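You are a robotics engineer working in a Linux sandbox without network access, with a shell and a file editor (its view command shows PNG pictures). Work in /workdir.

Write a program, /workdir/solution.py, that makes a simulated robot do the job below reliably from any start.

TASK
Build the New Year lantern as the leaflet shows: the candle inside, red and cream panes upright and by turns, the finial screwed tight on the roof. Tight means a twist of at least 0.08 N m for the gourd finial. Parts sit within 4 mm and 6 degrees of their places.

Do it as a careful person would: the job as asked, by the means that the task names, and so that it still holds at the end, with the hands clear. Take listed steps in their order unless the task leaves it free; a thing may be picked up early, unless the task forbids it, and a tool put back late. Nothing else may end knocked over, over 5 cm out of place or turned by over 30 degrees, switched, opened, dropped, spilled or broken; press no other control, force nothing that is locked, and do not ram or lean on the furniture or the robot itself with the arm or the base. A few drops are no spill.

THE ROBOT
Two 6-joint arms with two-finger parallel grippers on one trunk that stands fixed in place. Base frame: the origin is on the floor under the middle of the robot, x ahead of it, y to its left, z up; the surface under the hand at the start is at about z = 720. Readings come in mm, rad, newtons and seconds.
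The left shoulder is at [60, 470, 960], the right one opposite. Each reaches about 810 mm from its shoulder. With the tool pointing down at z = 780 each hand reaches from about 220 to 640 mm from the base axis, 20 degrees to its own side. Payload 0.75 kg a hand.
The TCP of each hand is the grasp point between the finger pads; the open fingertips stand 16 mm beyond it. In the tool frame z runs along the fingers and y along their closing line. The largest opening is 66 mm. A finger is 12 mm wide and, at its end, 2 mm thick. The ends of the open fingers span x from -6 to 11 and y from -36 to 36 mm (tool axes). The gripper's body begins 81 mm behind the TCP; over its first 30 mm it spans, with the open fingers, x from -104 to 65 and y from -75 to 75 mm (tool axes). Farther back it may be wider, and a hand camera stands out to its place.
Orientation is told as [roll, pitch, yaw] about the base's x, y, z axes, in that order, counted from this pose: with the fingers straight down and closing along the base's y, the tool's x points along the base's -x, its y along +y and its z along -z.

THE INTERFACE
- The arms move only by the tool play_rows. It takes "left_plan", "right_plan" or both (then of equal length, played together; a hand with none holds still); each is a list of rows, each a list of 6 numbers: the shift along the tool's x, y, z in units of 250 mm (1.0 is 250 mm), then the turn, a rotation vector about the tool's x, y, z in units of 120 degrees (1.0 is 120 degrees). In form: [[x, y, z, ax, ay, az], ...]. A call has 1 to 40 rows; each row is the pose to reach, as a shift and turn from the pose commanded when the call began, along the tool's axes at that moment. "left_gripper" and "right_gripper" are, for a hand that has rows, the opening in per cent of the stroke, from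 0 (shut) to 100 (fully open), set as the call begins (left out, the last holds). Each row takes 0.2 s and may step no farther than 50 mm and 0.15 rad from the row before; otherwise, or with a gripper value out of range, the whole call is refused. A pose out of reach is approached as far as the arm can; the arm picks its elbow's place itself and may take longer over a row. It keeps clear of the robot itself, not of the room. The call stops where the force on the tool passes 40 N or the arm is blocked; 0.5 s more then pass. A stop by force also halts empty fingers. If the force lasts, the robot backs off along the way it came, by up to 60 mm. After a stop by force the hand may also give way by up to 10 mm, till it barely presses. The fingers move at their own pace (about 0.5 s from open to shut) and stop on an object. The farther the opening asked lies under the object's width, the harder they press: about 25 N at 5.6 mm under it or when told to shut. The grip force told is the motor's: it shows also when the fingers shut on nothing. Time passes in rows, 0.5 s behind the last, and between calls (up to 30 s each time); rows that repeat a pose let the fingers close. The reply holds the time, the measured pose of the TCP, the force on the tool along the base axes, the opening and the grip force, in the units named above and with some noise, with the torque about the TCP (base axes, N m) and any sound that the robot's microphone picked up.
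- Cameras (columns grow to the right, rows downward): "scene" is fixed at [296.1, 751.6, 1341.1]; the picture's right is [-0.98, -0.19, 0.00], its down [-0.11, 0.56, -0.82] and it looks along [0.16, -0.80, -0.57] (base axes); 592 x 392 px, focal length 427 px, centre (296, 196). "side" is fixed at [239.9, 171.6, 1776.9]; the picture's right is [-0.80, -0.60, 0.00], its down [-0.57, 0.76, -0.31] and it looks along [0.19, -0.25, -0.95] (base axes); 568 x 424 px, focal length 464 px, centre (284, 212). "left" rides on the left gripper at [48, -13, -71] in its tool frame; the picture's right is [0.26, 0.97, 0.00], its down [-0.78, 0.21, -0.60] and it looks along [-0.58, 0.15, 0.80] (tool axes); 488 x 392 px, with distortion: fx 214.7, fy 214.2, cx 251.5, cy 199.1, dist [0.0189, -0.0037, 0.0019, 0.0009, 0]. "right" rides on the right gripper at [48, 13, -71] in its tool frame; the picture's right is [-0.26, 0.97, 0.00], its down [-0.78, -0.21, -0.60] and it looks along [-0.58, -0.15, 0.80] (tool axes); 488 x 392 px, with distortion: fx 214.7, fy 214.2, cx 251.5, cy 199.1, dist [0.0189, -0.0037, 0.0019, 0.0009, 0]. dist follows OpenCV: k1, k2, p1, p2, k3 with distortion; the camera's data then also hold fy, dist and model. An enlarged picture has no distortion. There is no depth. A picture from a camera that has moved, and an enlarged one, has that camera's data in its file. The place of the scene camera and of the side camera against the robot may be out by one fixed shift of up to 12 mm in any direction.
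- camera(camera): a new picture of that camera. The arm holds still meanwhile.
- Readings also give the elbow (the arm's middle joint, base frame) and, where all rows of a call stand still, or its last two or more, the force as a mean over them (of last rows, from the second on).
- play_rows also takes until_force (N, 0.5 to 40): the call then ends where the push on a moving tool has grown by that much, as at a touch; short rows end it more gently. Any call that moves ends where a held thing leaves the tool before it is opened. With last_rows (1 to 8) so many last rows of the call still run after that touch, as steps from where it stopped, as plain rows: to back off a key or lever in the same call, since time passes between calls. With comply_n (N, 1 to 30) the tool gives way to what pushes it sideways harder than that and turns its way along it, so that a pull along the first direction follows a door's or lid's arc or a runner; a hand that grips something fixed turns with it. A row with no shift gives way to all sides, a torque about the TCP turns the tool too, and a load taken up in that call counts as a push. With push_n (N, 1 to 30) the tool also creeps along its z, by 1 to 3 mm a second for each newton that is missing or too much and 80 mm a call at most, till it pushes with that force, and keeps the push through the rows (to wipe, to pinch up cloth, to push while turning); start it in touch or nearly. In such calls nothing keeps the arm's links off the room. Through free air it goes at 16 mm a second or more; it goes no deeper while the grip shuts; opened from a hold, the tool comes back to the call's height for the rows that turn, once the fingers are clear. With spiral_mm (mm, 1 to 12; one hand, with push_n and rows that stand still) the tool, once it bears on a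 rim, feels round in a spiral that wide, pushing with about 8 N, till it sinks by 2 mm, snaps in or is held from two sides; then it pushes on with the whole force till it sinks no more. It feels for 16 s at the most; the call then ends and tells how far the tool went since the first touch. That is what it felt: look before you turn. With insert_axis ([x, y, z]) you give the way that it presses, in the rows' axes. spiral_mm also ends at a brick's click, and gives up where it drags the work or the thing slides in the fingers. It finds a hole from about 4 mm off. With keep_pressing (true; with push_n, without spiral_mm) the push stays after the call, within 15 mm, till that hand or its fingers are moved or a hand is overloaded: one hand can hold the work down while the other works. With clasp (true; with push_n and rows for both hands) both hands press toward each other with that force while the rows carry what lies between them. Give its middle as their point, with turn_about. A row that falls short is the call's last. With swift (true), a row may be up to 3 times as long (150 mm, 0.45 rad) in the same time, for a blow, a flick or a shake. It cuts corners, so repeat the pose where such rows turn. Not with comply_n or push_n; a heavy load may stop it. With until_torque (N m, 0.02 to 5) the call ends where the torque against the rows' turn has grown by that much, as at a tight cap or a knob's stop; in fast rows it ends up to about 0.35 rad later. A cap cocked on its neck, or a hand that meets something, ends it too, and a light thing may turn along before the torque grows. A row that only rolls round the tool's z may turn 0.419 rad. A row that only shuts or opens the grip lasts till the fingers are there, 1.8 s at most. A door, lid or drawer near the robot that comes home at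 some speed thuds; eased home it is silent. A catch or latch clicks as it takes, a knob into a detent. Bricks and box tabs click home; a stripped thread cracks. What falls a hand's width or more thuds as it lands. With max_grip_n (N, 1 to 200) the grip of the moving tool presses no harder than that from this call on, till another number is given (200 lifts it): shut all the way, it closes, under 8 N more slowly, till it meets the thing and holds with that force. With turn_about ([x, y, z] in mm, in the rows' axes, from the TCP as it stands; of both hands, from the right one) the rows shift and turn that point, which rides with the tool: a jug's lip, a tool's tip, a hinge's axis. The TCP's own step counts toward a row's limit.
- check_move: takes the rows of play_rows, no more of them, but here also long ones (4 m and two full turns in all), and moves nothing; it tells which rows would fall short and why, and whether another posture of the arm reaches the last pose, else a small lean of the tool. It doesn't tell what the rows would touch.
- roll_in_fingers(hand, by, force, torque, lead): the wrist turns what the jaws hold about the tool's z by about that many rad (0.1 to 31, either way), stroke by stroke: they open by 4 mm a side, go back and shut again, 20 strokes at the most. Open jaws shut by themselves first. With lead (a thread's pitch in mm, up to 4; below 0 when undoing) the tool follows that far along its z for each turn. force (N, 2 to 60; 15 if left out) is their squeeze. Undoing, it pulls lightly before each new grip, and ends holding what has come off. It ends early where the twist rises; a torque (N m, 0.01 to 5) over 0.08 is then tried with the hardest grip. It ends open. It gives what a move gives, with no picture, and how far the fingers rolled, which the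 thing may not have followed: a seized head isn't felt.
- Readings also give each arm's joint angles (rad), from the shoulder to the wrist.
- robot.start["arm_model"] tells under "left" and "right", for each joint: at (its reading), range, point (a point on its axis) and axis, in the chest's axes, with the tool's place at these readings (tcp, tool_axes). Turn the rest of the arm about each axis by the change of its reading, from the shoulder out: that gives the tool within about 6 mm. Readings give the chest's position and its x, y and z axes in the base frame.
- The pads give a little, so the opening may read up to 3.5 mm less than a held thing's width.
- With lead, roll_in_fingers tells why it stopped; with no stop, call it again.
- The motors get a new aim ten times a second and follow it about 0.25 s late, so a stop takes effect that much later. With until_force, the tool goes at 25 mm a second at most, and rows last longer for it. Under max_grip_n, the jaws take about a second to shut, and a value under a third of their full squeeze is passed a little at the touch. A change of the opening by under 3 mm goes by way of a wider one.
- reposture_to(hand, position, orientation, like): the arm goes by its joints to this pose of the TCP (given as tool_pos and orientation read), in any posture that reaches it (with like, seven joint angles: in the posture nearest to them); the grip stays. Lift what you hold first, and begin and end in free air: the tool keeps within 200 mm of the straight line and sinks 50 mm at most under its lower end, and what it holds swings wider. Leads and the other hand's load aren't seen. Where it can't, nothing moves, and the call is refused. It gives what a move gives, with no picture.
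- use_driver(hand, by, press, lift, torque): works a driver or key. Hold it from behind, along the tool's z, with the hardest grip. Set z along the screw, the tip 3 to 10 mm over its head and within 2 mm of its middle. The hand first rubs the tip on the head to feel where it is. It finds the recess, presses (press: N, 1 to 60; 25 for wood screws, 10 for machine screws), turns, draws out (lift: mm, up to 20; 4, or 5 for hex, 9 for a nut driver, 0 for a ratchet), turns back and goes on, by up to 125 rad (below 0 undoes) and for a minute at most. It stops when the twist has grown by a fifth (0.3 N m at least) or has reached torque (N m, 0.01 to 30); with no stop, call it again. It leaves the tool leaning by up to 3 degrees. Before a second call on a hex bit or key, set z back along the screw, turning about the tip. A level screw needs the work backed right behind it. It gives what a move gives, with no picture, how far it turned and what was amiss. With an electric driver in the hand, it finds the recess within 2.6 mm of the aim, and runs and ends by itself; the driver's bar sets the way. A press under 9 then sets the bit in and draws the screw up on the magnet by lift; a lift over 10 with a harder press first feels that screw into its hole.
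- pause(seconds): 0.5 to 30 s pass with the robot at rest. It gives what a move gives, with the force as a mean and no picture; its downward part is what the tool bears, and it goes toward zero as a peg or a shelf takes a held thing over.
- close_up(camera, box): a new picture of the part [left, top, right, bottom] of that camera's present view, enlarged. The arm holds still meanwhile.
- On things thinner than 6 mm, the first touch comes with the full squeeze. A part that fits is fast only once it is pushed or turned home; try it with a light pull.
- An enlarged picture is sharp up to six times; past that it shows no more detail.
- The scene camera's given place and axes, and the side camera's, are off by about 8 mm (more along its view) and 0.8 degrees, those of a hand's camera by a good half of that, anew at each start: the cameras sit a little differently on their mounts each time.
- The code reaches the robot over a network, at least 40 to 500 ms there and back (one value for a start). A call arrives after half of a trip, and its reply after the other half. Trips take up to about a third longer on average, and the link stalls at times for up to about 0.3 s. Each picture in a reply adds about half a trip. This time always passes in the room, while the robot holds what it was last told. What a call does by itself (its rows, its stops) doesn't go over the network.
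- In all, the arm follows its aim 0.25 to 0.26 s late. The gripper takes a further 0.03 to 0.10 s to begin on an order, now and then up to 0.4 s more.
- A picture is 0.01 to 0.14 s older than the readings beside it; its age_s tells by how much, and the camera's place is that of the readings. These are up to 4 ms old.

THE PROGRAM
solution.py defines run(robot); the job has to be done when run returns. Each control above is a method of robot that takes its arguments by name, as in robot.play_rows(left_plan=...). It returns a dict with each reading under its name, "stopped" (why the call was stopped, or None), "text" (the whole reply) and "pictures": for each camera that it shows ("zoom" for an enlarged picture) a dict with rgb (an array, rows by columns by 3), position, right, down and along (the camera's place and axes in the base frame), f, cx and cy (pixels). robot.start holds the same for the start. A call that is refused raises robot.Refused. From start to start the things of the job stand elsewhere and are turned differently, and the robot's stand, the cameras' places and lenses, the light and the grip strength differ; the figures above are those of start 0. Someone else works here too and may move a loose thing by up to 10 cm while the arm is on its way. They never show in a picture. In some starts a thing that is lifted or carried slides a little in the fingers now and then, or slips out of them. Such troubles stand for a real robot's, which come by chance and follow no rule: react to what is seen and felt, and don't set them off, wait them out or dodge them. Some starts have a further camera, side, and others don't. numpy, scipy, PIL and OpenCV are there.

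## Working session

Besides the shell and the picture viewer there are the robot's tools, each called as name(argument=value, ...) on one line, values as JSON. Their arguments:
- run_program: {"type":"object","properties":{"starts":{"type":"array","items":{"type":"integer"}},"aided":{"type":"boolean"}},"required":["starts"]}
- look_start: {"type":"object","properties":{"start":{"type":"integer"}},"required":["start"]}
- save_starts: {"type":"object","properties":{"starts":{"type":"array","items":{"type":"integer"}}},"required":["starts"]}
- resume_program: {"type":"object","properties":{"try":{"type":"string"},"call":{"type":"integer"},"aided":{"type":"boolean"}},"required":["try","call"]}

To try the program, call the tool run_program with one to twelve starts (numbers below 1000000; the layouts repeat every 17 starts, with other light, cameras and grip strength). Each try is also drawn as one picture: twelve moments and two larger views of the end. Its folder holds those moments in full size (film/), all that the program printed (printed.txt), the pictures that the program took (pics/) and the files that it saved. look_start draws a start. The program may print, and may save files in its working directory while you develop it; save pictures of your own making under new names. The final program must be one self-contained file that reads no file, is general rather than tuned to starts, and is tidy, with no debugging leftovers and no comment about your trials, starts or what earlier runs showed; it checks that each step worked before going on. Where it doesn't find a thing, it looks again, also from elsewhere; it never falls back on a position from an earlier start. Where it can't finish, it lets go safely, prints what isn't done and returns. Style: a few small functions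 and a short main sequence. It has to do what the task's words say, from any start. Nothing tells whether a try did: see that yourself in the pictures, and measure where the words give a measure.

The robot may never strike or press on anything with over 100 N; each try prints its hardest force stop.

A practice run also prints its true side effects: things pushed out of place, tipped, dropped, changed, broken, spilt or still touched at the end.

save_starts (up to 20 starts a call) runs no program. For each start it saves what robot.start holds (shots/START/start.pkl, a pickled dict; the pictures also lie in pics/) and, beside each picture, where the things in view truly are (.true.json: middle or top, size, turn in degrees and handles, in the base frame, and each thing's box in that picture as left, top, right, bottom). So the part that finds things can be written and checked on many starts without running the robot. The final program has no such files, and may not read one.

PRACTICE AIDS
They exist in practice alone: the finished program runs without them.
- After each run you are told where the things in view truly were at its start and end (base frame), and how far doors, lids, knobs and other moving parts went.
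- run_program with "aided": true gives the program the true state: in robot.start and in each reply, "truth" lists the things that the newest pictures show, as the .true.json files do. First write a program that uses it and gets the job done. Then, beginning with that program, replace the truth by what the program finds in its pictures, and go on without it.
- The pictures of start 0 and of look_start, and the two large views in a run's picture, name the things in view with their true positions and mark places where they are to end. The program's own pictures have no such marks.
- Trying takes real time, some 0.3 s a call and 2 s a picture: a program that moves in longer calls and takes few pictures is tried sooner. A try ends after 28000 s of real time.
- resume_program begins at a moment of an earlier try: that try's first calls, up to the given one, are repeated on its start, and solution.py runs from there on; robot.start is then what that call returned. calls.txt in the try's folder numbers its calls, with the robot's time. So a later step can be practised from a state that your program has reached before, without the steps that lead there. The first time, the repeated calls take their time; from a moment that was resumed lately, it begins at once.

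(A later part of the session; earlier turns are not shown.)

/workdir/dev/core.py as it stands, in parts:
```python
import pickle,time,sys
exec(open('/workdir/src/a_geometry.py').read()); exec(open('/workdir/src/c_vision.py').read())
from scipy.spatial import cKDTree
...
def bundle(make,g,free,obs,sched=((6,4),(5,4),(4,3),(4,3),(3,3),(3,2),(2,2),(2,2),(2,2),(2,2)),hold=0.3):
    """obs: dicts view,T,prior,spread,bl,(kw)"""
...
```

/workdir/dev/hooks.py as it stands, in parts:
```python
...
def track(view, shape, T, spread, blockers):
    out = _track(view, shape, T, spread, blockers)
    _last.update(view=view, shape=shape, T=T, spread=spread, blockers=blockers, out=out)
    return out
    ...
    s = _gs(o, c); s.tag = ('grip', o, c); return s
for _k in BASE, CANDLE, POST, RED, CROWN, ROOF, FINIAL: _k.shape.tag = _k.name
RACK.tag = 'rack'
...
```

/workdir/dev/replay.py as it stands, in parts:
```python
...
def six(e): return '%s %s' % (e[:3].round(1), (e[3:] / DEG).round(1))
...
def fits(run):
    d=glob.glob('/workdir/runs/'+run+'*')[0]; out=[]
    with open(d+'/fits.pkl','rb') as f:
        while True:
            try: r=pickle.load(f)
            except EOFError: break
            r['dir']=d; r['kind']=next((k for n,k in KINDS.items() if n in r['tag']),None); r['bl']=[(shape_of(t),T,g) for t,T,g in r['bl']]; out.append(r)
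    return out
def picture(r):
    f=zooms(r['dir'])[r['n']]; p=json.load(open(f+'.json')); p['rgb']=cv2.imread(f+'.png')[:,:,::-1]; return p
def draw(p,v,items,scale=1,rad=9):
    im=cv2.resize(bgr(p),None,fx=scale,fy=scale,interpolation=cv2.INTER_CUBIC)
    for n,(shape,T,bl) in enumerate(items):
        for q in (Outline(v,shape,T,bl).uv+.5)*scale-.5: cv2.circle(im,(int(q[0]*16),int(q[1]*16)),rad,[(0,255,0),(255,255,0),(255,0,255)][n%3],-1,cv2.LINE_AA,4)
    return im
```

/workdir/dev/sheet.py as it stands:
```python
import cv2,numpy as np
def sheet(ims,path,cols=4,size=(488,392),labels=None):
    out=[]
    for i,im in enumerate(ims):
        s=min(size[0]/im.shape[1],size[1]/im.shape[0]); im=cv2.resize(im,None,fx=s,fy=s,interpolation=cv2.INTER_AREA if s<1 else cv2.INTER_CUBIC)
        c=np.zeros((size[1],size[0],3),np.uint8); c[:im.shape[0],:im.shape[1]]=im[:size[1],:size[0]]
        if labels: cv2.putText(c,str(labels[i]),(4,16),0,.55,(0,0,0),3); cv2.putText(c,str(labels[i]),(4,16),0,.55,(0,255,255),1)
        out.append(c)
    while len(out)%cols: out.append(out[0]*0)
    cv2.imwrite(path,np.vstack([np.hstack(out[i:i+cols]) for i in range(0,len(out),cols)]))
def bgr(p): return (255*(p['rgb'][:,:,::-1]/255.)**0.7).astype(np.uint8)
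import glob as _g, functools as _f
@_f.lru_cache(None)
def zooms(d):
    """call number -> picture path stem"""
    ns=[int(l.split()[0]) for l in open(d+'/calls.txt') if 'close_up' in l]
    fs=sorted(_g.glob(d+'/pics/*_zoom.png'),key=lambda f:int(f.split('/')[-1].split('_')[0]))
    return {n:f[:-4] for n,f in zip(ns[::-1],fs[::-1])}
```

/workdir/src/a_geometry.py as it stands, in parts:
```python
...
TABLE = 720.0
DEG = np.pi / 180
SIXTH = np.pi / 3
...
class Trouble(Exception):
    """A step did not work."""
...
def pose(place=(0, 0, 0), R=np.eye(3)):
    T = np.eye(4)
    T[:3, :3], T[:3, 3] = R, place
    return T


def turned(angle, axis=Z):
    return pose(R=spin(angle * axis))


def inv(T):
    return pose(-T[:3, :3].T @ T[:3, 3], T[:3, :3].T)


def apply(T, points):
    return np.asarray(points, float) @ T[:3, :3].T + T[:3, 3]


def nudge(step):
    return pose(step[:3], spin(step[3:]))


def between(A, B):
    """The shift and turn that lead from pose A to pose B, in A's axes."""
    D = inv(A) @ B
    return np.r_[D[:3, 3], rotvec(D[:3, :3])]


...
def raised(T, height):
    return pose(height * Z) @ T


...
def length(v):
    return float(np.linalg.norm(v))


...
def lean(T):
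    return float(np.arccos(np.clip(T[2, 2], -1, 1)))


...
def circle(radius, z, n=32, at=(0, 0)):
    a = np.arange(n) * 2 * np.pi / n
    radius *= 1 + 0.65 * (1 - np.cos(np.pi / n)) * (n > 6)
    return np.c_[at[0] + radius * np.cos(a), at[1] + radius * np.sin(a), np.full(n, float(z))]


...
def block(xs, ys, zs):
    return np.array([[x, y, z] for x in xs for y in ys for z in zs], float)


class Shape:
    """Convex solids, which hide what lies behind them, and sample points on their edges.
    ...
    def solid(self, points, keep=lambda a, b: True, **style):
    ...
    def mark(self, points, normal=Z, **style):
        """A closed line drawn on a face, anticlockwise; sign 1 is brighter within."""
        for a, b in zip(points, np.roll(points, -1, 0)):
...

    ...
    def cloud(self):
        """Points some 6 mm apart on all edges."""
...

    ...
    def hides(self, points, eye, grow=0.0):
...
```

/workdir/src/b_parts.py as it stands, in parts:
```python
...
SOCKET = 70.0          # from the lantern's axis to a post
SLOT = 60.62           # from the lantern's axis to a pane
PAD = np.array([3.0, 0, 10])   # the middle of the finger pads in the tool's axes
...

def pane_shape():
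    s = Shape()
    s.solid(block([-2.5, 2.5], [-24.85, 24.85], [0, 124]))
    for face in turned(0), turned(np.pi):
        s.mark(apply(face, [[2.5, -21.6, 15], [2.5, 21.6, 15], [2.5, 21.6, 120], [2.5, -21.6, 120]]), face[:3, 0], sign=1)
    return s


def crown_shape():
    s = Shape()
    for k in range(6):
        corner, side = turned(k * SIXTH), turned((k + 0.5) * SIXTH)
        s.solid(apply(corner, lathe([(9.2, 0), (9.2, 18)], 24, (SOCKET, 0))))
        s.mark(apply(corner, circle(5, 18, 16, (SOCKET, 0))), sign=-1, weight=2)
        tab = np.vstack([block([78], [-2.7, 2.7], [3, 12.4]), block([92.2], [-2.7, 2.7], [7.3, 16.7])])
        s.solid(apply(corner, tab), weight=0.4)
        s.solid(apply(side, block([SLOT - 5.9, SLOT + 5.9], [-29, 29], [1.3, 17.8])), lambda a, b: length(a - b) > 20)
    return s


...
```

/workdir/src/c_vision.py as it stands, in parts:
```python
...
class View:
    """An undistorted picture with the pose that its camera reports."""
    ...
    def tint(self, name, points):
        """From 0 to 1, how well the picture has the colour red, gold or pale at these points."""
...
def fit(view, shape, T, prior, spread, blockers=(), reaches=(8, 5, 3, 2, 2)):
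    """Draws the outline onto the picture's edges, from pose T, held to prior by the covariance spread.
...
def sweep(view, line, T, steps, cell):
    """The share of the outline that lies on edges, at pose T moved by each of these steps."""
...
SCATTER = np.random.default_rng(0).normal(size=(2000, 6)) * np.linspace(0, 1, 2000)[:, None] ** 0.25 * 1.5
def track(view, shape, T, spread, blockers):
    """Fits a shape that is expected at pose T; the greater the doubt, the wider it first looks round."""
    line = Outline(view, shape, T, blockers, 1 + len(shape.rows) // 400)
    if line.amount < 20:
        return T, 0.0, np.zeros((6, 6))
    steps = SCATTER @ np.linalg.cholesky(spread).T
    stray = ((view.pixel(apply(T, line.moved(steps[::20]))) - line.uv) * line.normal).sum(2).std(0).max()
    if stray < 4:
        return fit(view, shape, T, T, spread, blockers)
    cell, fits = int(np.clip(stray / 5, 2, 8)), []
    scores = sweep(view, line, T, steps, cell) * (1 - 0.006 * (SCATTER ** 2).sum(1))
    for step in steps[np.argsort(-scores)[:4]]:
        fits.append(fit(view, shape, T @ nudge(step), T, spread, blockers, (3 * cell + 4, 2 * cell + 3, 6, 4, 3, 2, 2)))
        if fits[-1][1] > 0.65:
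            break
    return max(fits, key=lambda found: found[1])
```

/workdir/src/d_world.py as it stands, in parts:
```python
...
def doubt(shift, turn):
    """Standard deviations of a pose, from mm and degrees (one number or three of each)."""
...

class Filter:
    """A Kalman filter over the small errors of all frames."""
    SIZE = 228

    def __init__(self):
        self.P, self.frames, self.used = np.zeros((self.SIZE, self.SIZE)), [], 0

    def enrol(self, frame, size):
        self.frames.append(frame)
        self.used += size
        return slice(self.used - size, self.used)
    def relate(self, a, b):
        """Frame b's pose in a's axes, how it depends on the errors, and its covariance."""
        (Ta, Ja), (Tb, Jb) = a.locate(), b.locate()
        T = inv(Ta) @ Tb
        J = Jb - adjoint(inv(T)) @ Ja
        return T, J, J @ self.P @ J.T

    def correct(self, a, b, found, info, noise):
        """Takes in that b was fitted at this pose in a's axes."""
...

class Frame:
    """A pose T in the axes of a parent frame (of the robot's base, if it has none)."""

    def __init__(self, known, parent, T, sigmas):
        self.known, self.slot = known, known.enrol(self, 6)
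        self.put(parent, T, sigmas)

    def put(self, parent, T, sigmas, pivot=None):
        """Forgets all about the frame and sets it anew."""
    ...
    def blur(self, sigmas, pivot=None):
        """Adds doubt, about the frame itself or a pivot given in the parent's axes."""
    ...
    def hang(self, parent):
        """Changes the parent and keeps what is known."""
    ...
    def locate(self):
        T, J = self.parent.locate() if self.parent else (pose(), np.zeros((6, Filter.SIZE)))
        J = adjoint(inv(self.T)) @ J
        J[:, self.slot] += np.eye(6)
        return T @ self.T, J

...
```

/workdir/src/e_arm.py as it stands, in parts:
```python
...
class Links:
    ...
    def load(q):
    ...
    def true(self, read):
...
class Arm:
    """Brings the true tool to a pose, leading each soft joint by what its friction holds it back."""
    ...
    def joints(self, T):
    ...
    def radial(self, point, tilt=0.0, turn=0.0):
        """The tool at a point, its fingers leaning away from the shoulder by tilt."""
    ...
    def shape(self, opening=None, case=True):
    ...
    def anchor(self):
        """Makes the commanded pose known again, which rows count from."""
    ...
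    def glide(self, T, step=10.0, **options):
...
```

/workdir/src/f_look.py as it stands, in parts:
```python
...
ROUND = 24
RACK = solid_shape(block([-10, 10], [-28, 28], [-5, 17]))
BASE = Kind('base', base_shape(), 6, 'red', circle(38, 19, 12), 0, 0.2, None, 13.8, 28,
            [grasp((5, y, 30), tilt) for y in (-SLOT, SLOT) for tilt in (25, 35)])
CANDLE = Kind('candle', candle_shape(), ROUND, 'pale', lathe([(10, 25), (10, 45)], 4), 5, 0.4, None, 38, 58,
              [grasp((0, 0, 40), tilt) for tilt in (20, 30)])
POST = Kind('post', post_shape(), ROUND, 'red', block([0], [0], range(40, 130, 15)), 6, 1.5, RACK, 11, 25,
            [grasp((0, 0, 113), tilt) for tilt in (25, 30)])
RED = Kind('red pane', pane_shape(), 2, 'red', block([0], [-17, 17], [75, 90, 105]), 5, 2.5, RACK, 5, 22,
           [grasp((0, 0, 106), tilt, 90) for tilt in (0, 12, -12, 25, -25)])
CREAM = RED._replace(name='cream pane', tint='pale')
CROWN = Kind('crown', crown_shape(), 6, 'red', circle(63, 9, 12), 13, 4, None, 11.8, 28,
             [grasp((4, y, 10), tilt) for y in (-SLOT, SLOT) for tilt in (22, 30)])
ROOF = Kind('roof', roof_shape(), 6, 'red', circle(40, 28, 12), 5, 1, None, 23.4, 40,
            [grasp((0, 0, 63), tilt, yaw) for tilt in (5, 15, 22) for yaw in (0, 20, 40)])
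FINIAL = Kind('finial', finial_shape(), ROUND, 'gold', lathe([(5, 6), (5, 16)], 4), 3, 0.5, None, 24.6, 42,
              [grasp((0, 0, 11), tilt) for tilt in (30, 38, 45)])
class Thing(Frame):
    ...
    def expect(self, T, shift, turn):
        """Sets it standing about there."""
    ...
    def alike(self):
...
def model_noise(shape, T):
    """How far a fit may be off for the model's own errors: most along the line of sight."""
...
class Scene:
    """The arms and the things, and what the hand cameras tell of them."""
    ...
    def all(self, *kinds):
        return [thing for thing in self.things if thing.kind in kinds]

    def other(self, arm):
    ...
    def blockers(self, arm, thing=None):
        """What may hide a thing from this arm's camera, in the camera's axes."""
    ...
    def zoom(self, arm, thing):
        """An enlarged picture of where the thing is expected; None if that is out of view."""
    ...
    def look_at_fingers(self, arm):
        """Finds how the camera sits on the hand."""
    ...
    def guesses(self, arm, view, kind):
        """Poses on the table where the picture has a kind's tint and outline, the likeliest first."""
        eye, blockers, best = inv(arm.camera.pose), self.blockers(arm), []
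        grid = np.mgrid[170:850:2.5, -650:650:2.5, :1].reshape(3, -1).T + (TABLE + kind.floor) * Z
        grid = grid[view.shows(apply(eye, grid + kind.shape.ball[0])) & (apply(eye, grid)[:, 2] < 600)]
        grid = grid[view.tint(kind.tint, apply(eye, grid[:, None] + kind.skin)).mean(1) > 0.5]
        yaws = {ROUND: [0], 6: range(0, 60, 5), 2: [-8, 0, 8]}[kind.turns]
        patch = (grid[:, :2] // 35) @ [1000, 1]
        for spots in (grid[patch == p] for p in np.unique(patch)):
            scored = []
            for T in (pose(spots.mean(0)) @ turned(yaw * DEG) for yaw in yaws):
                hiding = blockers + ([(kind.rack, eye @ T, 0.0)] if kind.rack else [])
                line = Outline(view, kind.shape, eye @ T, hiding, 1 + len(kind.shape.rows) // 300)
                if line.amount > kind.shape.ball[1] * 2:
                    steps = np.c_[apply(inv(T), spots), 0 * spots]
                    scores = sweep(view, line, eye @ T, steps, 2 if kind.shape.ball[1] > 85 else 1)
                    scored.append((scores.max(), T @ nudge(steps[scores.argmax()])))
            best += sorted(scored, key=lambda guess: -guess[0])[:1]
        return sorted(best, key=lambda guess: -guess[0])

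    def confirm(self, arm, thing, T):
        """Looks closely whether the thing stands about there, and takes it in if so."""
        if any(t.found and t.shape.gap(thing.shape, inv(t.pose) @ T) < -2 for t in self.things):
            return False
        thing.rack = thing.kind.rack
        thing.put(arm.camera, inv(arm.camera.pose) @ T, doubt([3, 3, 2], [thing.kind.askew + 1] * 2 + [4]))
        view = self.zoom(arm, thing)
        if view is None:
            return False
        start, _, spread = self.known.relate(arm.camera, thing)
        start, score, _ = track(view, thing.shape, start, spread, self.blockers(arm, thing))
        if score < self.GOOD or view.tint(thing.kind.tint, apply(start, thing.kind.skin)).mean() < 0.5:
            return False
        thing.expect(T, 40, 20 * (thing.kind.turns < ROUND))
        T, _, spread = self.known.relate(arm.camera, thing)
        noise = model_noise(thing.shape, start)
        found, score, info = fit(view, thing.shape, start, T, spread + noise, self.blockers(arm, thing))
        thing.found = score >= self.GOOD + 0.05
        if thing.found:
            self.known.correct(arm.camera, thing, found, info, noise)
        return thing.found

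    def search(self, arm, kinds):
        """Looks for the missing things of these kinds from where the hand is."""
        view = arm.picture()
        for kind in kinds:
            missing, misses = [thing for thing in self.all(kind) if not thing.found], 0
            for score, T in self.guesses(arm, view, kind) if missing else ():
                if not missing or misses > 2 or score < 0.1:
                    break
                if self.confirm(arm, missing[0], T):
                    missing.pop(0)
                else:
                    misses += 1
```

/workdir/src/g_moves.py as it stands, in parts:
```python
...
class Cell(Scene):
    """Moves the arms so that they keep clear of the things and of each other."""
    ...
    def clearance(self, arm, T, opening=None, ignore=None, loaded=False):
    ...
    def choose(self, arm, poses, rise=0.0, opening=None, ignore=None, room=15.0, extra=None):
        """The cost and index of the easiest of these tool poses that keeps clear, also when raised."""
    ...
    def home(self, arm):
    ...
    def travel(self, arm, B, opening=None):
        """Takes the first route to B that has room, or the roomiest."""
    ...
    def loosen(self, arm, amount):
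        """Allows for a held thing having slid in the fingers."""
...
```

View /workdir/tmp/ov.png

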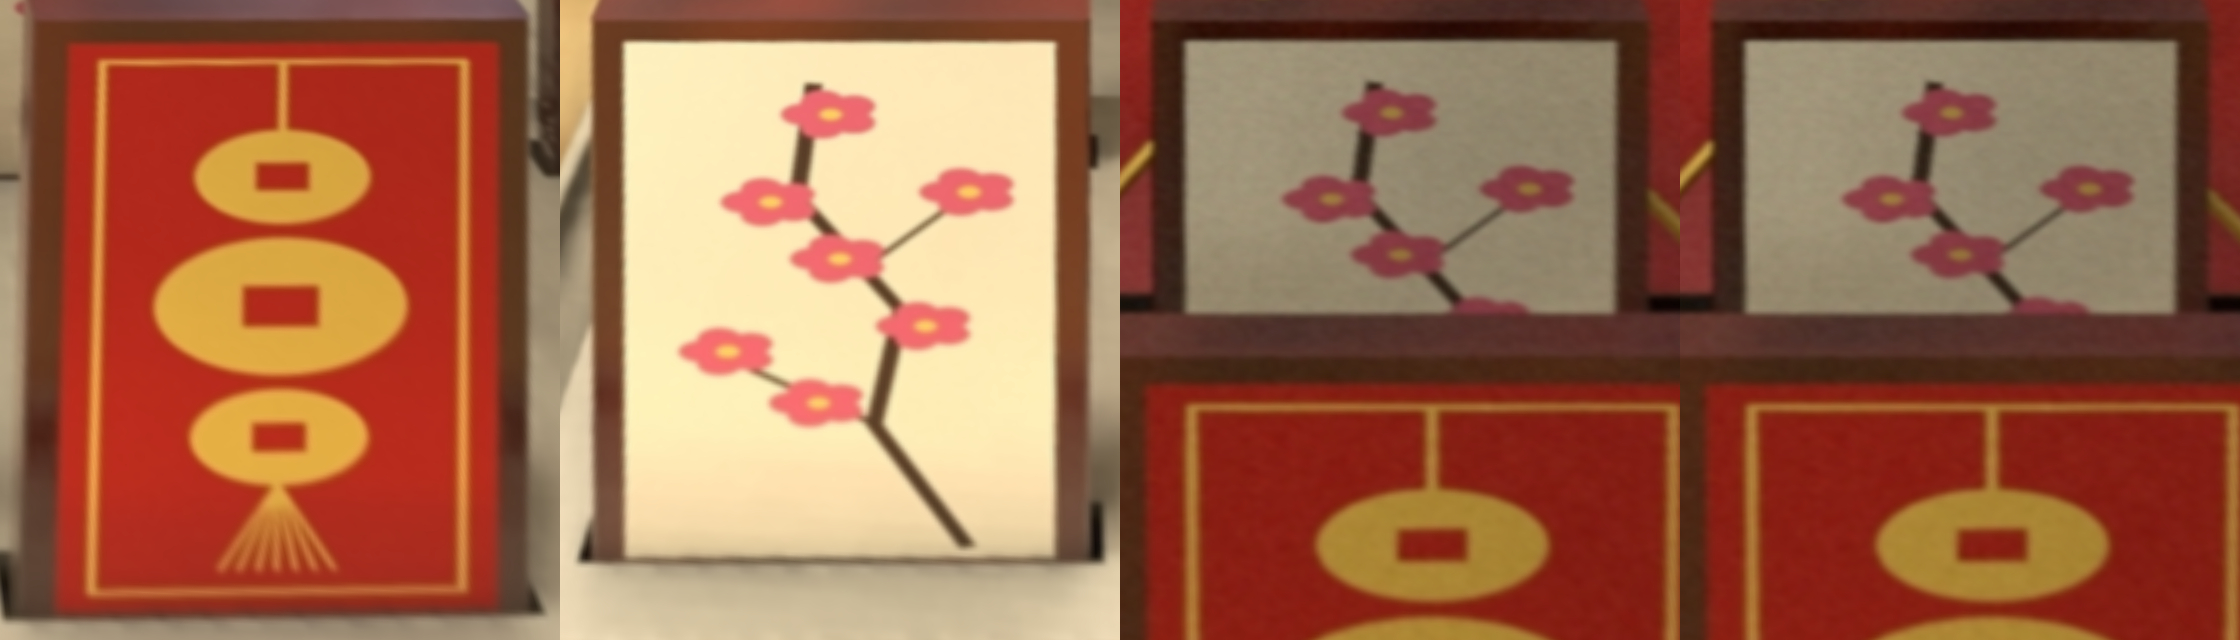

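```bash
cd /workdir; python3 - <<'E'
p='src/b_parts.py'; s=open(p).read()
a=s.index('def pane_shape'); b=s.index('def crown_shape')
s=s[:a]+'''def pane_shape(coins):
    s = Shape()
    s.solid(block([-2.5, 2.5], [-24.85, 24.85], [0, 124]))
    for face in (turned(way) @ pose((2.5, 0, 0), np.c_[Y, Z, X]) for way in (0, np.pi)):
        frames = [(21.6, 15, 120, 1)] + [(18.8, 19, 116.3, 1), (17.8, 20, 115.2, -1)] * coins
        for y, low, high, sign in frames:
            corners = [[-y, low, 0], [y, low, 0], [y, high, 0], [-y, high, 0]]
            s.mark(apply(face, corners), face[:3, 2], sign=sign, weight=0.6 if coins else 1)
        for radius, z in [(8.8, 95.8), (12.7, 72.3), (8.8, 48.7)] * coins:
            s.mark(apply(face, circle(radius, 0, 24, (0, z))), face[:3, 2], sign=1)
    return s


'''+s[b:]
open(p,'w').write(s)
p='src/f_look.py'; s=open(p).read()
s=s.replace("pane_shape()","pane_shape(True)").replace("name='cream pane', tint='pale'","name='cream pane', shape=pane_shape(False), tint='pale'")
open(p,'w').write(s)
p='dev/hooks.py'; s=open(p).read()
s=s.replace("POST, RED, CROWN","POST, RED, CREAM, CROWN")
open(p,'w').write(s)
E
cat > /tmp/t.py <<'E'
exec(open('/workdir/dev/replay.py').read())
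from scipy.spatial import cKDTree
src=open('/workdir/dev/core.py').read(); exec(src[src.index('def cov'):])
def make(y1=18.8,y2=17.8,lo=19,hi=116.3,r1=8.8,z1=95.8,r2=12.7,z2=72.3,z3=48.7,lo0=15):
    s = Shape()
    s.solid(block([-2.5, 2.5], [-24.85, 24.85], [0, 124]))
    for face in (turned(way) @ pose((2.5, 0, 0), np.c_[Y, Z, X]) for way in (0, np.pi)):
        for y, low, high, sign in [(21.6, lo0, 120, 1),(y1, lo, hi, 1), (y2, lo+1.1, hi-1.1, -1)]:
            s.mark(apply(face, [[-y, low, 0], [y, low, 0], [y, high, 0], [-y, high, 0]]), face[:3, 2], sign=sign, weight=0.6)
        for radius, z in [(r1,z1), (r2,z2), (r1,z3)]:
            s.mark(apply(face, circle(radius, 0, 24, (0, z))), face[:3, 2], sign=1)
    return s
obs=[];ims=[]
for r in fits('010_start5')+fits('010_start0')+fits('010_start13'):
    if 'red pane' in r['tag']:
        p=picture(r); v=View(p,None); bl=[b for b in r['bl'] if b[0] is RACK]
        T,sc,_=track(v,RED.shape,r['T'],r['spread'],bl); print(r['n'],r['out'][1],sc,six(between(r['T'],T)))
        if sc>.62: obs.append(dict(view=v,T=T,prior=r['T'],spread=r['spread'],bl=bl,p=p))
import inspect
g={k:v.default for k,v in inspect.signature(make).parameters.items()}
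g=bundle(make,g,list(g),obs)
sheet([draw(o['p'],o['view'],[(make(**g),o['T'],o['bl'])]) for o in obs[:4]],'/workdir/tmp/ov.png',4)
E
python3 /tmp/t.py
```

```text
18 0.5530644849936719 0.7396307175931525 [ 4.4 -0.4  0.8] [-0.2 -2.2  7.5]
19 0.6400079501188951 0.7111325209224592 [4.2 0.  2.4] [-0.6 -2.3 -0.7]
20 0.48962183620188093 0.5779493504115291 [4.1 0.8 1.6] [ 0.4 -0.7 -6.8]
21 0.5021065422688359 0.5551647252462213 [8.3 0.3 1.4] [ 0.5 -0.2 -6.8]
22 0.7677746552211497 0.6828466443940147 [-8.8 -5.3  1.6] [-0.2 -2.4 -0. ]
18 0.5782863149522429 0.6192543716988095 [-7.2  1.8 -0.2] [ 0.6  4.6 -6.3]
19 0.6630446023359601 0.7764776364758984 [ 5.6 -0.4 -0.4] [-0.  -1.8  8.1]
20 0.6187794877770927 0.7463424315184882 [6.  0.4 1. ] [-0.6 -2.   7.6]
18 0.5774164646176796 0.7976108413530787 [ 3.9 -0.3 -2.5] [-0.1 -1.8  7. ]
19 0.6455513556661466 0.7376380510777475 [ 4.5  1.7 -0.3] [-0.8 -1.6  6.2]
20 0.5336131428346745 0.6250865923873961 [ 4.  -0.4 -2.6] [ 0.1 -0.3 -8.1]
score [0.83 0.81 0.8  0.89 0.82 0.88 0.82 0.65] {'y1': 18.65, 'y2': 17.62, 'lo': 20.42, 'hi': 116.78, 'r1': 8.7, 'z1': 95.02, 'r2': 12.52, 'z2': 71.52, 'z3': 48.12, 'lo0': 16.36}
```

View /workdir/tmp/ov.png

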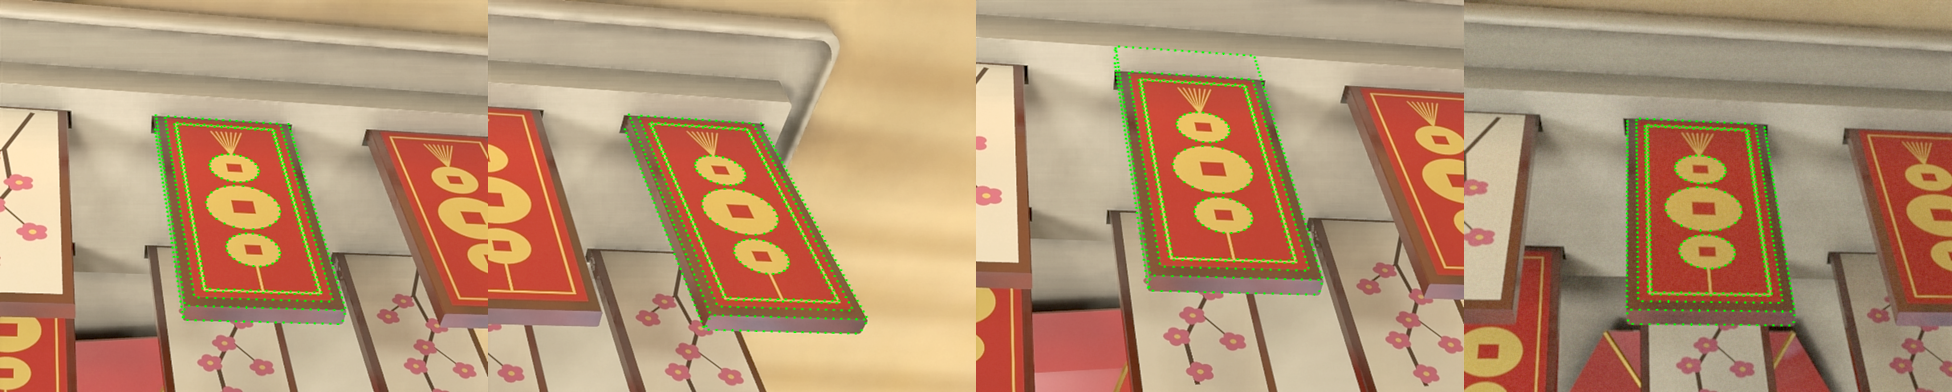

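```bash
cd /workdir; python3 - <<'E'
p='src/b_parts.py'; s=open(p).read()
s=s.replace("[(21.6, 15, 120, 1)] + [(18.8, 19, 116.3, 1), (17.8, 20, 115.2, -1)]","[(21.6, 16, 120, 1)] + [(18.65, 20.4, 116.8, 1), (17.6, 21.5, 115.7, -1)]").replace("[(8.8, 95.8), (12.7, 72.3), (8.8, 48.7)]","[(8.7, 95), (12.5, 71.5), (8.7, 48.1)]")
open(p,'w').write(s)
p='src/c_vision.py'; s=open(p).read()
a=s.index("    if stray < 4:")
s=s[:a]+'''    best = fit(view, shape, T, T, spread, blockers)
    if best[1] < (0.5 if stray < 2 else 0.72):
        cell = int(np.clip(stray / 5, 2, 8))
        scores = sweep(view, line, T, steps, cell) * (1 - 0.006 * (SCATTER ** 2).sum(1))
        for step in steps[np.argsort(-scores)[:5]]:
            found = fit(view, shape, T @ nudge(step), T, spread, blockers, (3 * cell + 4, 2 * cell + 3, 6, 4, 3, 2, 2))
            best = found if found[1] > best[1] + 0.01 else best
            if best[1] > 0.75:
                break
    return best
'''
open(p,'w').write(s)
p='src/f_look.py'; s=open(p).read()
s=s.replace("2: [-8, 0, 8]","2: [0]")
a=s.index("    def confirm(")
s=s[:a]+'''    def confirm(self, arm, thing, T):
        """Looks closely whether the thing stands about there, and takes it in if so."""
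        thing.rack = thing.kind.rack
        thing.put(arm.camera, inv(arm.camera.pose) @ T, doubt([4, 4, 2], [thing.kind.askew + 1] * 2 + [3]))
        view = self.zoom(arm, thing)
        if view is None:
            return False
        start, _, spread = self.known.relate(arm.camera, thing)
        start, score, _ = track(view, thing.shape, start, spread, self.blockers(arm, thing))
        if score < self.GOOD or view.tint(thing.kind.tint, apply(start, thing.kind.skin)).mean() < 0.5:
            return False
        thing.expect(T, 40, 20 * (thing.kind.turns < ROUND))
        T, _, spread = self.known.relate(arm.camera, thing)
        noise = model_noise(thing.shape, start)
        found, score, info = fit(view, thing.shape, start, T, spread + noise, self.blockers(arm, thing))
        thing.found = score >= self.GOOD + 0.05
        if thing.found:
            self.known.correct(arm.camera, thing, found, info, noise)
        return thing.found

    def taken(self, arm, kind, T):
        """Whether things already found stand there, or in front of it."""
        skin, eye = apply(T, kind.skin), arm.camera.pose[:3, 3]
        hidden = np.zeros(len(skin), bool)
        for t in (t for t in self.things if t.found):
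            hidden |= t.shape.hides(apply(inv(t.pose), skin), apply(inv(t.pose), eye), 2.0)
        return hidden.mean() > 0.45

    def search(self, arm, kinds):
        """Looks for the missing things of these kinds from where the hand is, near ones first."""
        view, eye, misses = arm.picture(), arm.camera.pose[:3, 3], 0
        guesses = [(score - length(T[:3, 3] - eye) / 400, kind, T) for kind in kinds if self.missing(kind)
                   for score, T in self.guesses(arm, view, kind) if score > 0.35]
        for _, kind, T in sorted(guesses, key=lambda guess: -guess[0]):
            if misses < 4 and self.missing(kind) and not self.taken(arm, kind, T):
                misses += not self.confirm(arm, self.missing(kind)[0], T)

    def missing(self, *kinds):
        return [thing for thing in self.all(*kinds) if not thing.found]
'''
s=s.replace("thing.kind in kinds]","thing.kind.name in [kind.name for kind in kinds]]")
open(p,'w').write(s)
E
cat > src/h_job.py <<'E'


# ---------------------------------------------------------------- taking and setting down

class Hands(Cell):
    """Takes things and sets them in, steering by what the cameras see."""

    def find(self, arm, kinds, points):
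        """Looks round these points, from one direction after another, till no such thing is missing."""
        for tilt, turn in (25, 0), (25, 30), (25, -30), (8, 0):
            for point in points:
                if not self.missing(*kinds):
                    return
                self.view(arm, np.array(point, float), 340, tilt, turn)
                self.search(arm, kinds)
        if self.missing(*kinds):
            raise Trouble('the %s was not found' % self.missing(*kinds)[0].kind.name)

    def find_again(self, arm, thing):
        """Looks for a thing that is not where it was expected."""
        x, y, _ = thing.pose[:3, 3]
        thing.found = False
        self.find(arm, [thing.kind], [(x + dx, y + dy, TABLE + 30) for dx, dy in ((0, 0), (0, 100), (0, -100), (-100, 0))])

    def steer(self, arm, host, target, watch, tolerance, step=10.0):
        """Brings the hand, or what it holds, to a pose in the host's axes; looks anew after each move."""
        moving = arm.held or arm.hand
        for _ in range(7):
            if arm.glide(host.pose @ target @ inv(moving.pose) @ arm.pose, step):
                arm.anchor()
                return False
            if not watch():
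                return False
            if (np.abs(between(host.pose @ target, moving.pose)) < tolerance).all():
                return True
        return (np.abs(between(host.pose @ target, moving.pose)) < 2 * tolerance).all()

    def plan_grasp(self, arm, thing, goals, rise):
        """The easiest grasp, in the thing's axes, that also lets it be set down at one of the goals."""
        best, opening = (np.inf, None), thing.kind.opening
        for G in thing.kind.grasps:
            ways = [S @ G for S in thing.alike()]
            cost, i = self.choose(arm, [thing.pose @ way for way in ways], 50, opening, thing)
            if cost < best[0]:
                cost += self.choose(arm, [goal @ way for goal in goals for way in ways], rise, opening, thing)[0]
                best = min(best, (cost, ways[i]), key=lambda plan: plan[0])
        if best[0] == np.inf:
            raise Trouble('the %s is out of reach' % thing.kind.name)
        return best

    def take(self, arm, thing, goals, rise, lift=45.0):
        kind = thing.kind
        for _ in range(5):
            G = self.plan_grasp(arm, thing, goals, rise)[1]
            hover = raised(G, thing.shape.cloud[:, 2].max() + 25 - apply(G, PAD)[2])
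            self.travel(arm, thing.pose @ hover, kind.opening)
            thing.blur(doubt([1, 1, 0.2], [kind.askew / 2] * 2 + [1.0 * (kind.turns < ROUND)]))
            if not self.look(arm, thing):
                self.find_again(arm, thing)
                continue
            if self.steer(arm, thing, G, lambda: self.look(arm, thing), doubt([1.5, 1.0, 1.5], 1.5)):
                arm.grip(0)
                if abs(arm.width + 1.5 - kind.width) < 3.5 and self.lift(arm, thing, lift):
                    return
            self.let_go(arm, thing, 60)
        raise Trouble('the %s could not be taken' % kind.name)

    def lift(self, arm, thing, height):
        """Lifts the thing between the shut fingers and sees how it lies in them."""
        pads = apply(inv(thing.pose) @ arm.pose, PAD)
        G = min((S @ G for S in thing.alike() for G in thing.kind.grasps),
                key=lambda G: length(between(thing.pose @ G, arm.pose) / doubt(1, 1)))
        thing.put(arm.hand, inv(G), doubt(0.1, 0.1))
        arm.held, thing.rack = thing, None
        self.loosen(arm, 1.5)
        arm.glide(raised(arm.pose, height))
        return self.look(arm, thing)

    def let_go(self, arm, thing, rise):
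        arm.grip(thing.kind.opening)
        if arm.held:
            arm.held = None
            thing.hang(None)
        arm.glide(raised(arm.pose, rise))

    def watch(self, arm, host):
        """Looks at the held thing and its host with both cameras."""
        seen = [[self.look(eye, thing) for thing in (host, arm.held)] for eye in (arm, self.other(arm))]
        return np.any(seen, 0).all()

    def set_in(self, arm, host, seat, depth, slack):
        """Lowers the held thing into a seat that is this deep and finds it from as far off as slack."""
        thing = arm.held
        seats = [seat @ S for S in thing.alike()]
        _, i = self.choose(arm, [host.pose @ S @ inv(thing.T) for S in seats], depth + 15, thing.kind.opening)
        if i is None:
            raise Trouble('the place for the %s is out of reach' % thing.kind.name)
        seat = seats[i]
        self.travel(arm, host.pose @ raised(seat, depth + 15) @ inv(thing.T))
        for _ in range(4):
            if not self.watch(arm, host):
                raise Trouble('the %s is not in the hand' % thing.kind.name)
            self.steer(arm, host, raised(seat, depth + 3), lambda: self.watch(arm, host), doubt([slack / 2] * 2 + [2], 1.0))
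            if self.press(arm, host, seat, depth):
                break
            arm.glide(host.pose @ raised(seat, depth + 12) @ inv(thing.T))
            self.loosen(arm, 2)
        else:
            raise Trouble('the %s does not go in' % thing.kind.name)
        arm.grip(thing.kind.opening)
        arm.held = None
        thing.put(host, seat, doubt([0.7, 0.7, 1.0], [1.5, 1.5, 0.7]))
        arm.glide(raised(arm.pose, thing.shape.cloud[:, 2].max() + 25 - apply(inv(thing.pose) @ arm.pose, PAD)[2]))
        host.blur(doubt([0.3, 0.3, 0], [0, 0, 0.2]))
        for eye in self.arms:
            self.look(eye, host), self.look(eye, thing)

    def press(self, arm, host, seat, depth):
        """Goes down in stages for as long as the held thing follows; tells whether it got home."""
        for height in max(depth - 7, 0), -3:
            if arm.glide(host.pose @ raised(seat, height) @ inv(arm.held.T), 4, free=False):
                arm.anchor()
            if between(host.pose @ seat, arm.held.pose)[2] > max(height, 0) + 3.5:
                return False
        return True


# ---------------------------------------------------------------- the steps

SITE = np.array([275.0, -60, TABLE])   # where both arms reach all round the lantern


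class Job(Hands):
    def __init__(self, robot):
        super().__init__(robot)
        self.base, self.candle, self.crown, self.roof, self.finial = self.all(BASE, CANDLE, CROWN, ROOF, FINIAL)

    def get_ready(self):
        """Calibrates each hand on its fingers and on the base, and finds the parts."""
        for arm in self.arms:
            arm.anchor()
            self.look_at_fingers(arm)
        for arm in self.right, self.left:
            self.travel(arm, self.home(arm))
        trays = {self.right: [([RED, CREAM], [(470, -315, 780)]), ([ROOF], [(600, -340, 750)])],
                 self.left: [([POST], [(450, 315, 790), (450, 240, 790), (450, 390, 790)]),
                             ([CANDLE, CROWN], [(590, 300, 730), (620, 400, 730), (540, 200, 730)])]}
        for arm in self.right, self.left:
            self.travel(arm, arm.radial(np.array([300, 160 * arm.sign, 1000.0]), 22 * DEG))
            self.look(arm, self.base) if self.base.found else self.search(arm, [BASE])
            self.find(arm, [BASE], [(450, 0, 740), (330, 0, 740)])
            for distance, tilt, turn in (330, 45, -25), (300, 20, 30):
                self.view(arm, self.base.pose[:3, 3], distance, tilt, turn)
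                self.look(arm, self.base)
            for kinds, points in trays[arm]:
                self.find(arm, kinds, points)
            self.travel(arm, self.home(arm))

    def draw_base_near(self):
        for _ in range(3):
            if length(self.base.pose[:2, 3] - SITE[:2]) < 15:
                return
            goal = pose(SITE, self.base.pose[:3, :3])
            arm = self.right
            self.take(arm, self.base, [goal], 30, lift=3)
            arm.glide(raised(goal, 3) @ inv(self.base.T), 16)
            arm.glide(goal @ inv(self.base.T))
            self.let_go(arm, self.base, 50)
            self.base.expect(goal, 4, 3)
            self.view(arm, SITE, 280)
            if not self.look(arm, self.base):
                self.find_again(arm, self.base)
        raise Trouble('the base could not be drawn near')

    def observe(self, arm, height):
        self.view(arm, self.base.pose[:3, 3] + height * Z, 360, 48)

    def fit_in(self, arm, thing, host, seat, depth, slack):
        self.take(arm, thing, [host.pose @ seat], depth + 15)
        self.set_in(arm, host, seat, depth, slack)

    def far_first(self, arm, seats):
        return sorted(seats, key=lambda seat: -length((self.base.pose @ seat)[:2, 3] - arm.shoulder[:2, 3]))

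    def put_candle(self):
        self.observe(self.right, 40)
        self.fit_in(self.left, self.candle, self.base, pose(19.4 * Z), 8, 1.5)

    def put_posts(self):
        seats = self.far_first(self.left, [turned(k * SIXTH) @ pose((SOCKET, 0, 21)) for k in range(6)])
        for post, seat in zip(sorted(self.all(POST), key=lambda post: post.pose[1, 3]), seats):
            self.fit_in(self.left, post, self.base, seat, 17, 1.6)

    def put_panes(self):
        self.observe(self.left, 70)
        for first, kind in enumerate((RED, CREAM)):
            seats = self.far_first(self.right, [turned((k + 0.5) * SIXTH) @ pose((SLOT, 0, 19.4)) for k in range(first, 6, 2)])
            for pane, seat in zip(sorted(self.all(kind), key=lambda pane: pane.pose[0, 3] - pane.pose[1, 3] / 5), seats):
                self.fit_in(self.right, pane, self.base, seat, 15, 1.4)

    def put_crown(self):
        self.observe(self.right, 130)
        self.fit_in(self.left, self.crown, self.base, pose(148 * Z), 17, 2.5)

    def put_roof(self):
        self.observe(self.left, 150)
        self.fit_in(self.right, self.roof, self.crown, pose(5 * Z), 13, 2)
E
cat > dev/t_plan.py <<'E'
"""offline planning on all layouts with a perfect robot"""
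import sys,glob,pickle,time,json
for p in sorted(glob.glob('/workdir/src/*.py')): exec(open(p).read())
np.set_printoptions(precision=2,suppress=True,linewidth=200)
V='-v' in sys.argv
def truth(n):
    out={}
    for f in glob.glob(f'/workdir/shots/{n}/pics/*.true.json'):
        for t in json.load(open(f))['things']: out[tuple(t['centre'])]=t
    return list(out.values())
ROWS=[0]
def follow(s,path,opening=None,free=True,**k):
    bad=[q for q in path if not(0.3<q[2]<2.65 and abs(q[3])<3 and -0.1<q[4]<2.15 and abs(q[5])<2.95)]
    if bad: print('   LIMIT',s.side,len(bad),bad[len(bad)//2])
    ROWS[0]+=len(path)+5
    s.links.read=path[-1].copy()
    if opening is not None: s.width=opening
Arm.follow=follow; Arm.anchor=lambda s:None
def grip(s,o,**k): s.width=o if o else s.want
Arm.grip=grip
def look(s,arm,t):
    if V and arm.held is not t and not t.found: print('look at unfound')
    return True
Scene.look=look; Scene.look_at_fingers=lambda s,a:True
def search(s,arm,kinds):
    for t in s.all(*kinds): t.found=True
Scene.search=search
ot=Hands.take
def take(s,arm,t,*a,**k):
    arm.want=t.kind.width-1; return ot(s,arm,t,*a,**k)
Hands.take=take
op=Hands.plan_grasp
def pg(s,arm,t,*a):
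    r=op(s,arm,t,*a)
    if V or r[0]>2.5: print('   grasp',arm.side,t.kind.name,'cost %.2f'%r[0],'tilt %.0f'%(180-lean(r[1])/DEG),'q',arm.joints(t.pose@r[1]),'gap %.0f'%s.clearance(arm,t.pose@r[1],t.kind.opening,t))
    return r
Hands.plan_grasp=pg
otr=Cell.travel
def tr(s,arm,B,*a,**k):
    t=time.time(); r=ROWS[0]; otr(s,arm,B,*a,**k)
    if V or time.time()-t>6: print('      travel',arm.side,B[:3,3].round(),'rows',ROWS[0]-r,'q',arm.links.read,'cpu %.1f'%(time.time()-t))
Cell.travel=tr
FIN={0:(672,130),13:(675,80),5:(767,287)}
for n in [int(a) for a in sys.argv[1:] if a[0]!='-']:
    class R: start=pickle.load(open(f'/workdir/shots/{n}/start.pkl','rb'))
    J=Job(R); tt=truth(n); ROWS[0]=0; t0=time.time()
    for t in J.things:
        if t.kind is FINIAL:
            y0=np.mean([x['centre'][1] for x in truth(n) if 'post' in x['name']])-315; t.expect(pose((*FIN.get(n,(680,y0+220)),722)),1,1); continue
        m=next(x for x in tt if all(w in x['name'] for w in t.kind.name.split())); tt.remove(m)
        t.expect(pose((*m['centre'][:2],m['centre'][2]-m['size'][2]/2))@turned((m['yaw']+90*('pane' in m['name']))*DEG),1,1)
    try:
        for step in STEPS if 'STEPS' in globals() else ['get_ready','draw_base_near','put_candle','put_posts','put_panes','put_crown','put_roof']:
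            if V: print(step)
            getattr(J,step)()
        print(n,'ok rows',ROWS[0],'cpu %.0f'%(time.time()-t0))
    except Trouble as e: print(n,'TROUBLE',step,e)
E
python3 dev/t_plan.py -v 0 2>&1 | cut -c1-150
```

```text
get_ready
      travel right [ 300. -380. 1030.] rows 24 q [ 0.36 -0.43  2.09  0.    1.04 -0.  ] cpu 0.0
      travel left [ 300.  380. 1030.] rows 28 q [-0.36 -0.43  2.09 -0.    1.04  0.  ] cpu 0.0
      travel right [ 300. -160. 1000.] rows 18 q [0.91 0.09 1.75 0.   0.92 0.  ] cpu 0.0
      travel right [385. -87. 919.] rows 19 q [ 1.01  0.51  1.54 -0.58  0.72  1.09] cpu 0.0
      travel right [ 502. -133.  924.] rows 27 q [ 0.57  0.75  1.06  0.25  1.06 -0.76] cpu 0.0
      travel right [ 345. -355. 1007.] rows 27 q [ 0.39 -0.23  2.03 -0.02  0.9   0.04] cpu 0.0
      travel right [ 471. -364.  977.] rows 15 q [ 0.26  0.19  1.73 -0.01  0.79  0.03] cpu 0.0
      travel right [ 300. -380. 1030.] rows 19 q [ 0.36 -0.43  2.09  0.    1.04 -0.  ] cpu 0.0
      travel left [ 300.  160. 1000.] rows 18 q [-0.91  0.09  1.75 -0.    0.92 -0.  ] cpu 0.0
      travel left [437.  70. 920.] rows 17 q [-0.79  0.59  1.42 -0.13  0.57  0.22] cpu 0.0
      travel left [410. -14. 901.] rows 20 q [-1.07  0.85  1.03  0.49  0.9  -1.  ] cpu 0.0
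      travel left [ 326.  358. 1017.] rows 30 q [-0.41 -0.3   2.05  0.01  0.95 -0.03] cpu 0.0
      travel left [463. 335. 957.] rows 17 q [-0.33  0.22  1.77  0.01  0.72 -0.02] cpu 0.0
      travel left [ 300.  380. 1030.] rows 20 q [-0.36 -0.43  2.09 -0.    1.04  0.  ] cpu 0.0
draw_base_near
   grasp right base cost 0.48 tilt 25 q [ 0.64  1.16  0.91 -0.08  0.65  0.18] gap 25
      travel right [ 568. -101.  793.] rows 38 q [ 0.64  1.09  0.91 -0.08  0.71  0.17] cpu 0.0
Traceback (most recent call last):
  File "/workdir/dev/t_plan.py", line 55, in <module>
    getattr(J,step)()
    ~~~~~~~~~~~~~~~^^
  File "<string>", line 168, in draw_base_near
  File "<string>", line 83, in let_go
  File "<string>", line 65, in hang
  File "<string>", line 24, in relate
AttributeError: 'NoneType' object has no attribute 'locate'
```

```bash
cd /workdir; python3 - <<'E'
p='src/d_world.py'; s=open(p).read()
s=s.replace("(Ta, Ja), (Tb, Jb) = a.locate(), b.locate()","(Ta, Ja), (Tb, Jb) = locate(a), locate(b)")
s=s.replace("T, J = self.parent.locate() if self.parent else (pose(), np.zeros((6, Filter.SIZE)))","T, J = locate(self.parent)")
s=s.replace('''class Frame:''','''def locate(frame):
    """A frame's pose in the base frame (None is that frame itself), and how it depends on the errors."""
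    return frame.locate() if frame else (pose(), np.zeros((6, Filter.SIZE)))


class Frame:''')
s=s.replace("SIZE = 228","SIZE = 162")
open(p,'w').write(s)
p='src/h_job.py'; s=open(p).read()
s=s.replace("        pads = apply(inv(thing.pose) @ arm.pose, PAD)\n","")
open(p,'w').write(s)
E
python3 dev/t_plan.py -v 0 2>&1 | cut -c1-150 | tail -n +16
```

```text
draw_base_near
   grasp right base cost 0.48 tilt 25 q [ 0.64  1.16  0.91 -0.08  0.65  0.18] gap 25
      travel right [ 568. -101.  793.] rows 38 q [ 0.64  1.09  0.91 -0.08  0.71  0.17] cpu 0.0
      travel right [ 238. -122.  909.] rows 18 q [ 1.1   0.24  1.88 -0.01  0.7   0.02] cpu 0.0
put_candle
      travel right [ 181. -222.  971.] rows 20 q [ 1.14 -0.41  2.35 -0.06  0.58  0.09] cpu 0.0
   grasp left candle cost 1.19 tilt 30 q [-0.39  1.18  0.84 -0.55  1.25  1.91] gap 12
      travel left [521. 172. 833.] rows 38 q [-0.39  1.08  0.83 -0.53  1.35  1.85] cpu 0.1
      travel left [275. -58. 813.] rows 33 q [-1.11  0.87  1.32 -0.46  0.53  0.82] cpu 0.3
put_posts
   grasp left post cost 0.54 tilt 30 q [-0.87  0.84  1.22  0.57  1.19 -1.9 ] gap 16
      travel left [448. 163. 905.] rows 35 q [-0.87  0.76  1.16  0.54  1.31 -1.82] cpu 0.1
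      travel left [ 274. -128.  896.] rows 36 q [-1.21  0.93  0.89 -0.07  0.8   0.13] cpu 0.2
   grasp left post cost 0.54 tilt 30 q [-0.82  0.76  1.38  0.59  1.1  -1.9 ] gap 16
      travel left [448. 203. 905.] rows 28 q [-0.82  0.67  1.32  0.56  1.23 -1.81] cpu 0.0
      travel left [334. -93. 896.] rows 26 q [-1.13  0.89  0.96  0.06  0.77 -0.12] cpu 0.1
   grasp left post cost 0.70 tilt 25 q [-0.72  0.67  1.51  0.52  1.   -1.8 ] gap 16
      travel left [449. 244. 905.] rows 25 q [-0.72  0.57  1.45  0.48  1.14 -1.71] cpu 0.0
      travel left [215. -94. 896.] rows 45 q [-1.22  0.83  1.04 -0.31  0.93  0.75] cpu 0.4
   grasp left post cost 0.47 tilt 25 q [-0.64  0.6   1.62  0.55  0.93 -1.76] gap 16
      travel left [449. 284. 905.] rows 34 q [-0.64  0.5   1.56  0.5   1.07 -1.67] cpu 0.1
      travel left [335. -24. 896.] rows 25 q [-1.07  0.72  1.23  0.01  0.75 -0.03] cpu 0.1
   grasp left post cost 0.74 tilt 25 q [-0.56  0.54  1.72  0.57  0.86 -1.72] gap 16
      travel left [449. 324. 905.] rows 24 q [-0.56  0.43  1.66  0.51  1.   -1.61] cpu 0.0
      travel left [215. -24. 896.] rows 35 q [-1.17  0.62  1.4  -0.37  0.8   0.88] cpu 0.1
   grasp left post cost 0.38 tilt 25 q [-0.26  0.36  2.01  0.    0.33 -0.  ] gap 25
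      travel left [449. 365. 905.] rows 25 q [-0.26  0.24  1.94  0.    0.53 -0.  ] cpu 0.0
      travel left [274.  11. 896.] rows 25 q [-1.15  0.55  1.53  0.07  0.64 -0.15] cpu 0.1
put_panes
      travel left [ 199.  111. 1001.] rows 18 q [-1.21 -0.05  1.97  0.03  0.59 -0.04] cpu 0.0
   grasp right red pane cost 0.68 tilt 0 q [ 0.46  0.62  1.54  0.    0.98 -1.11] gap 19
      travel right [ 442. -280.  884.] rows 26 q [ 0.46  0.55  1.5   0.    1.1  -1.11] cpu 0.0
0 TROUBLE put_panes no free way for the right arm
```

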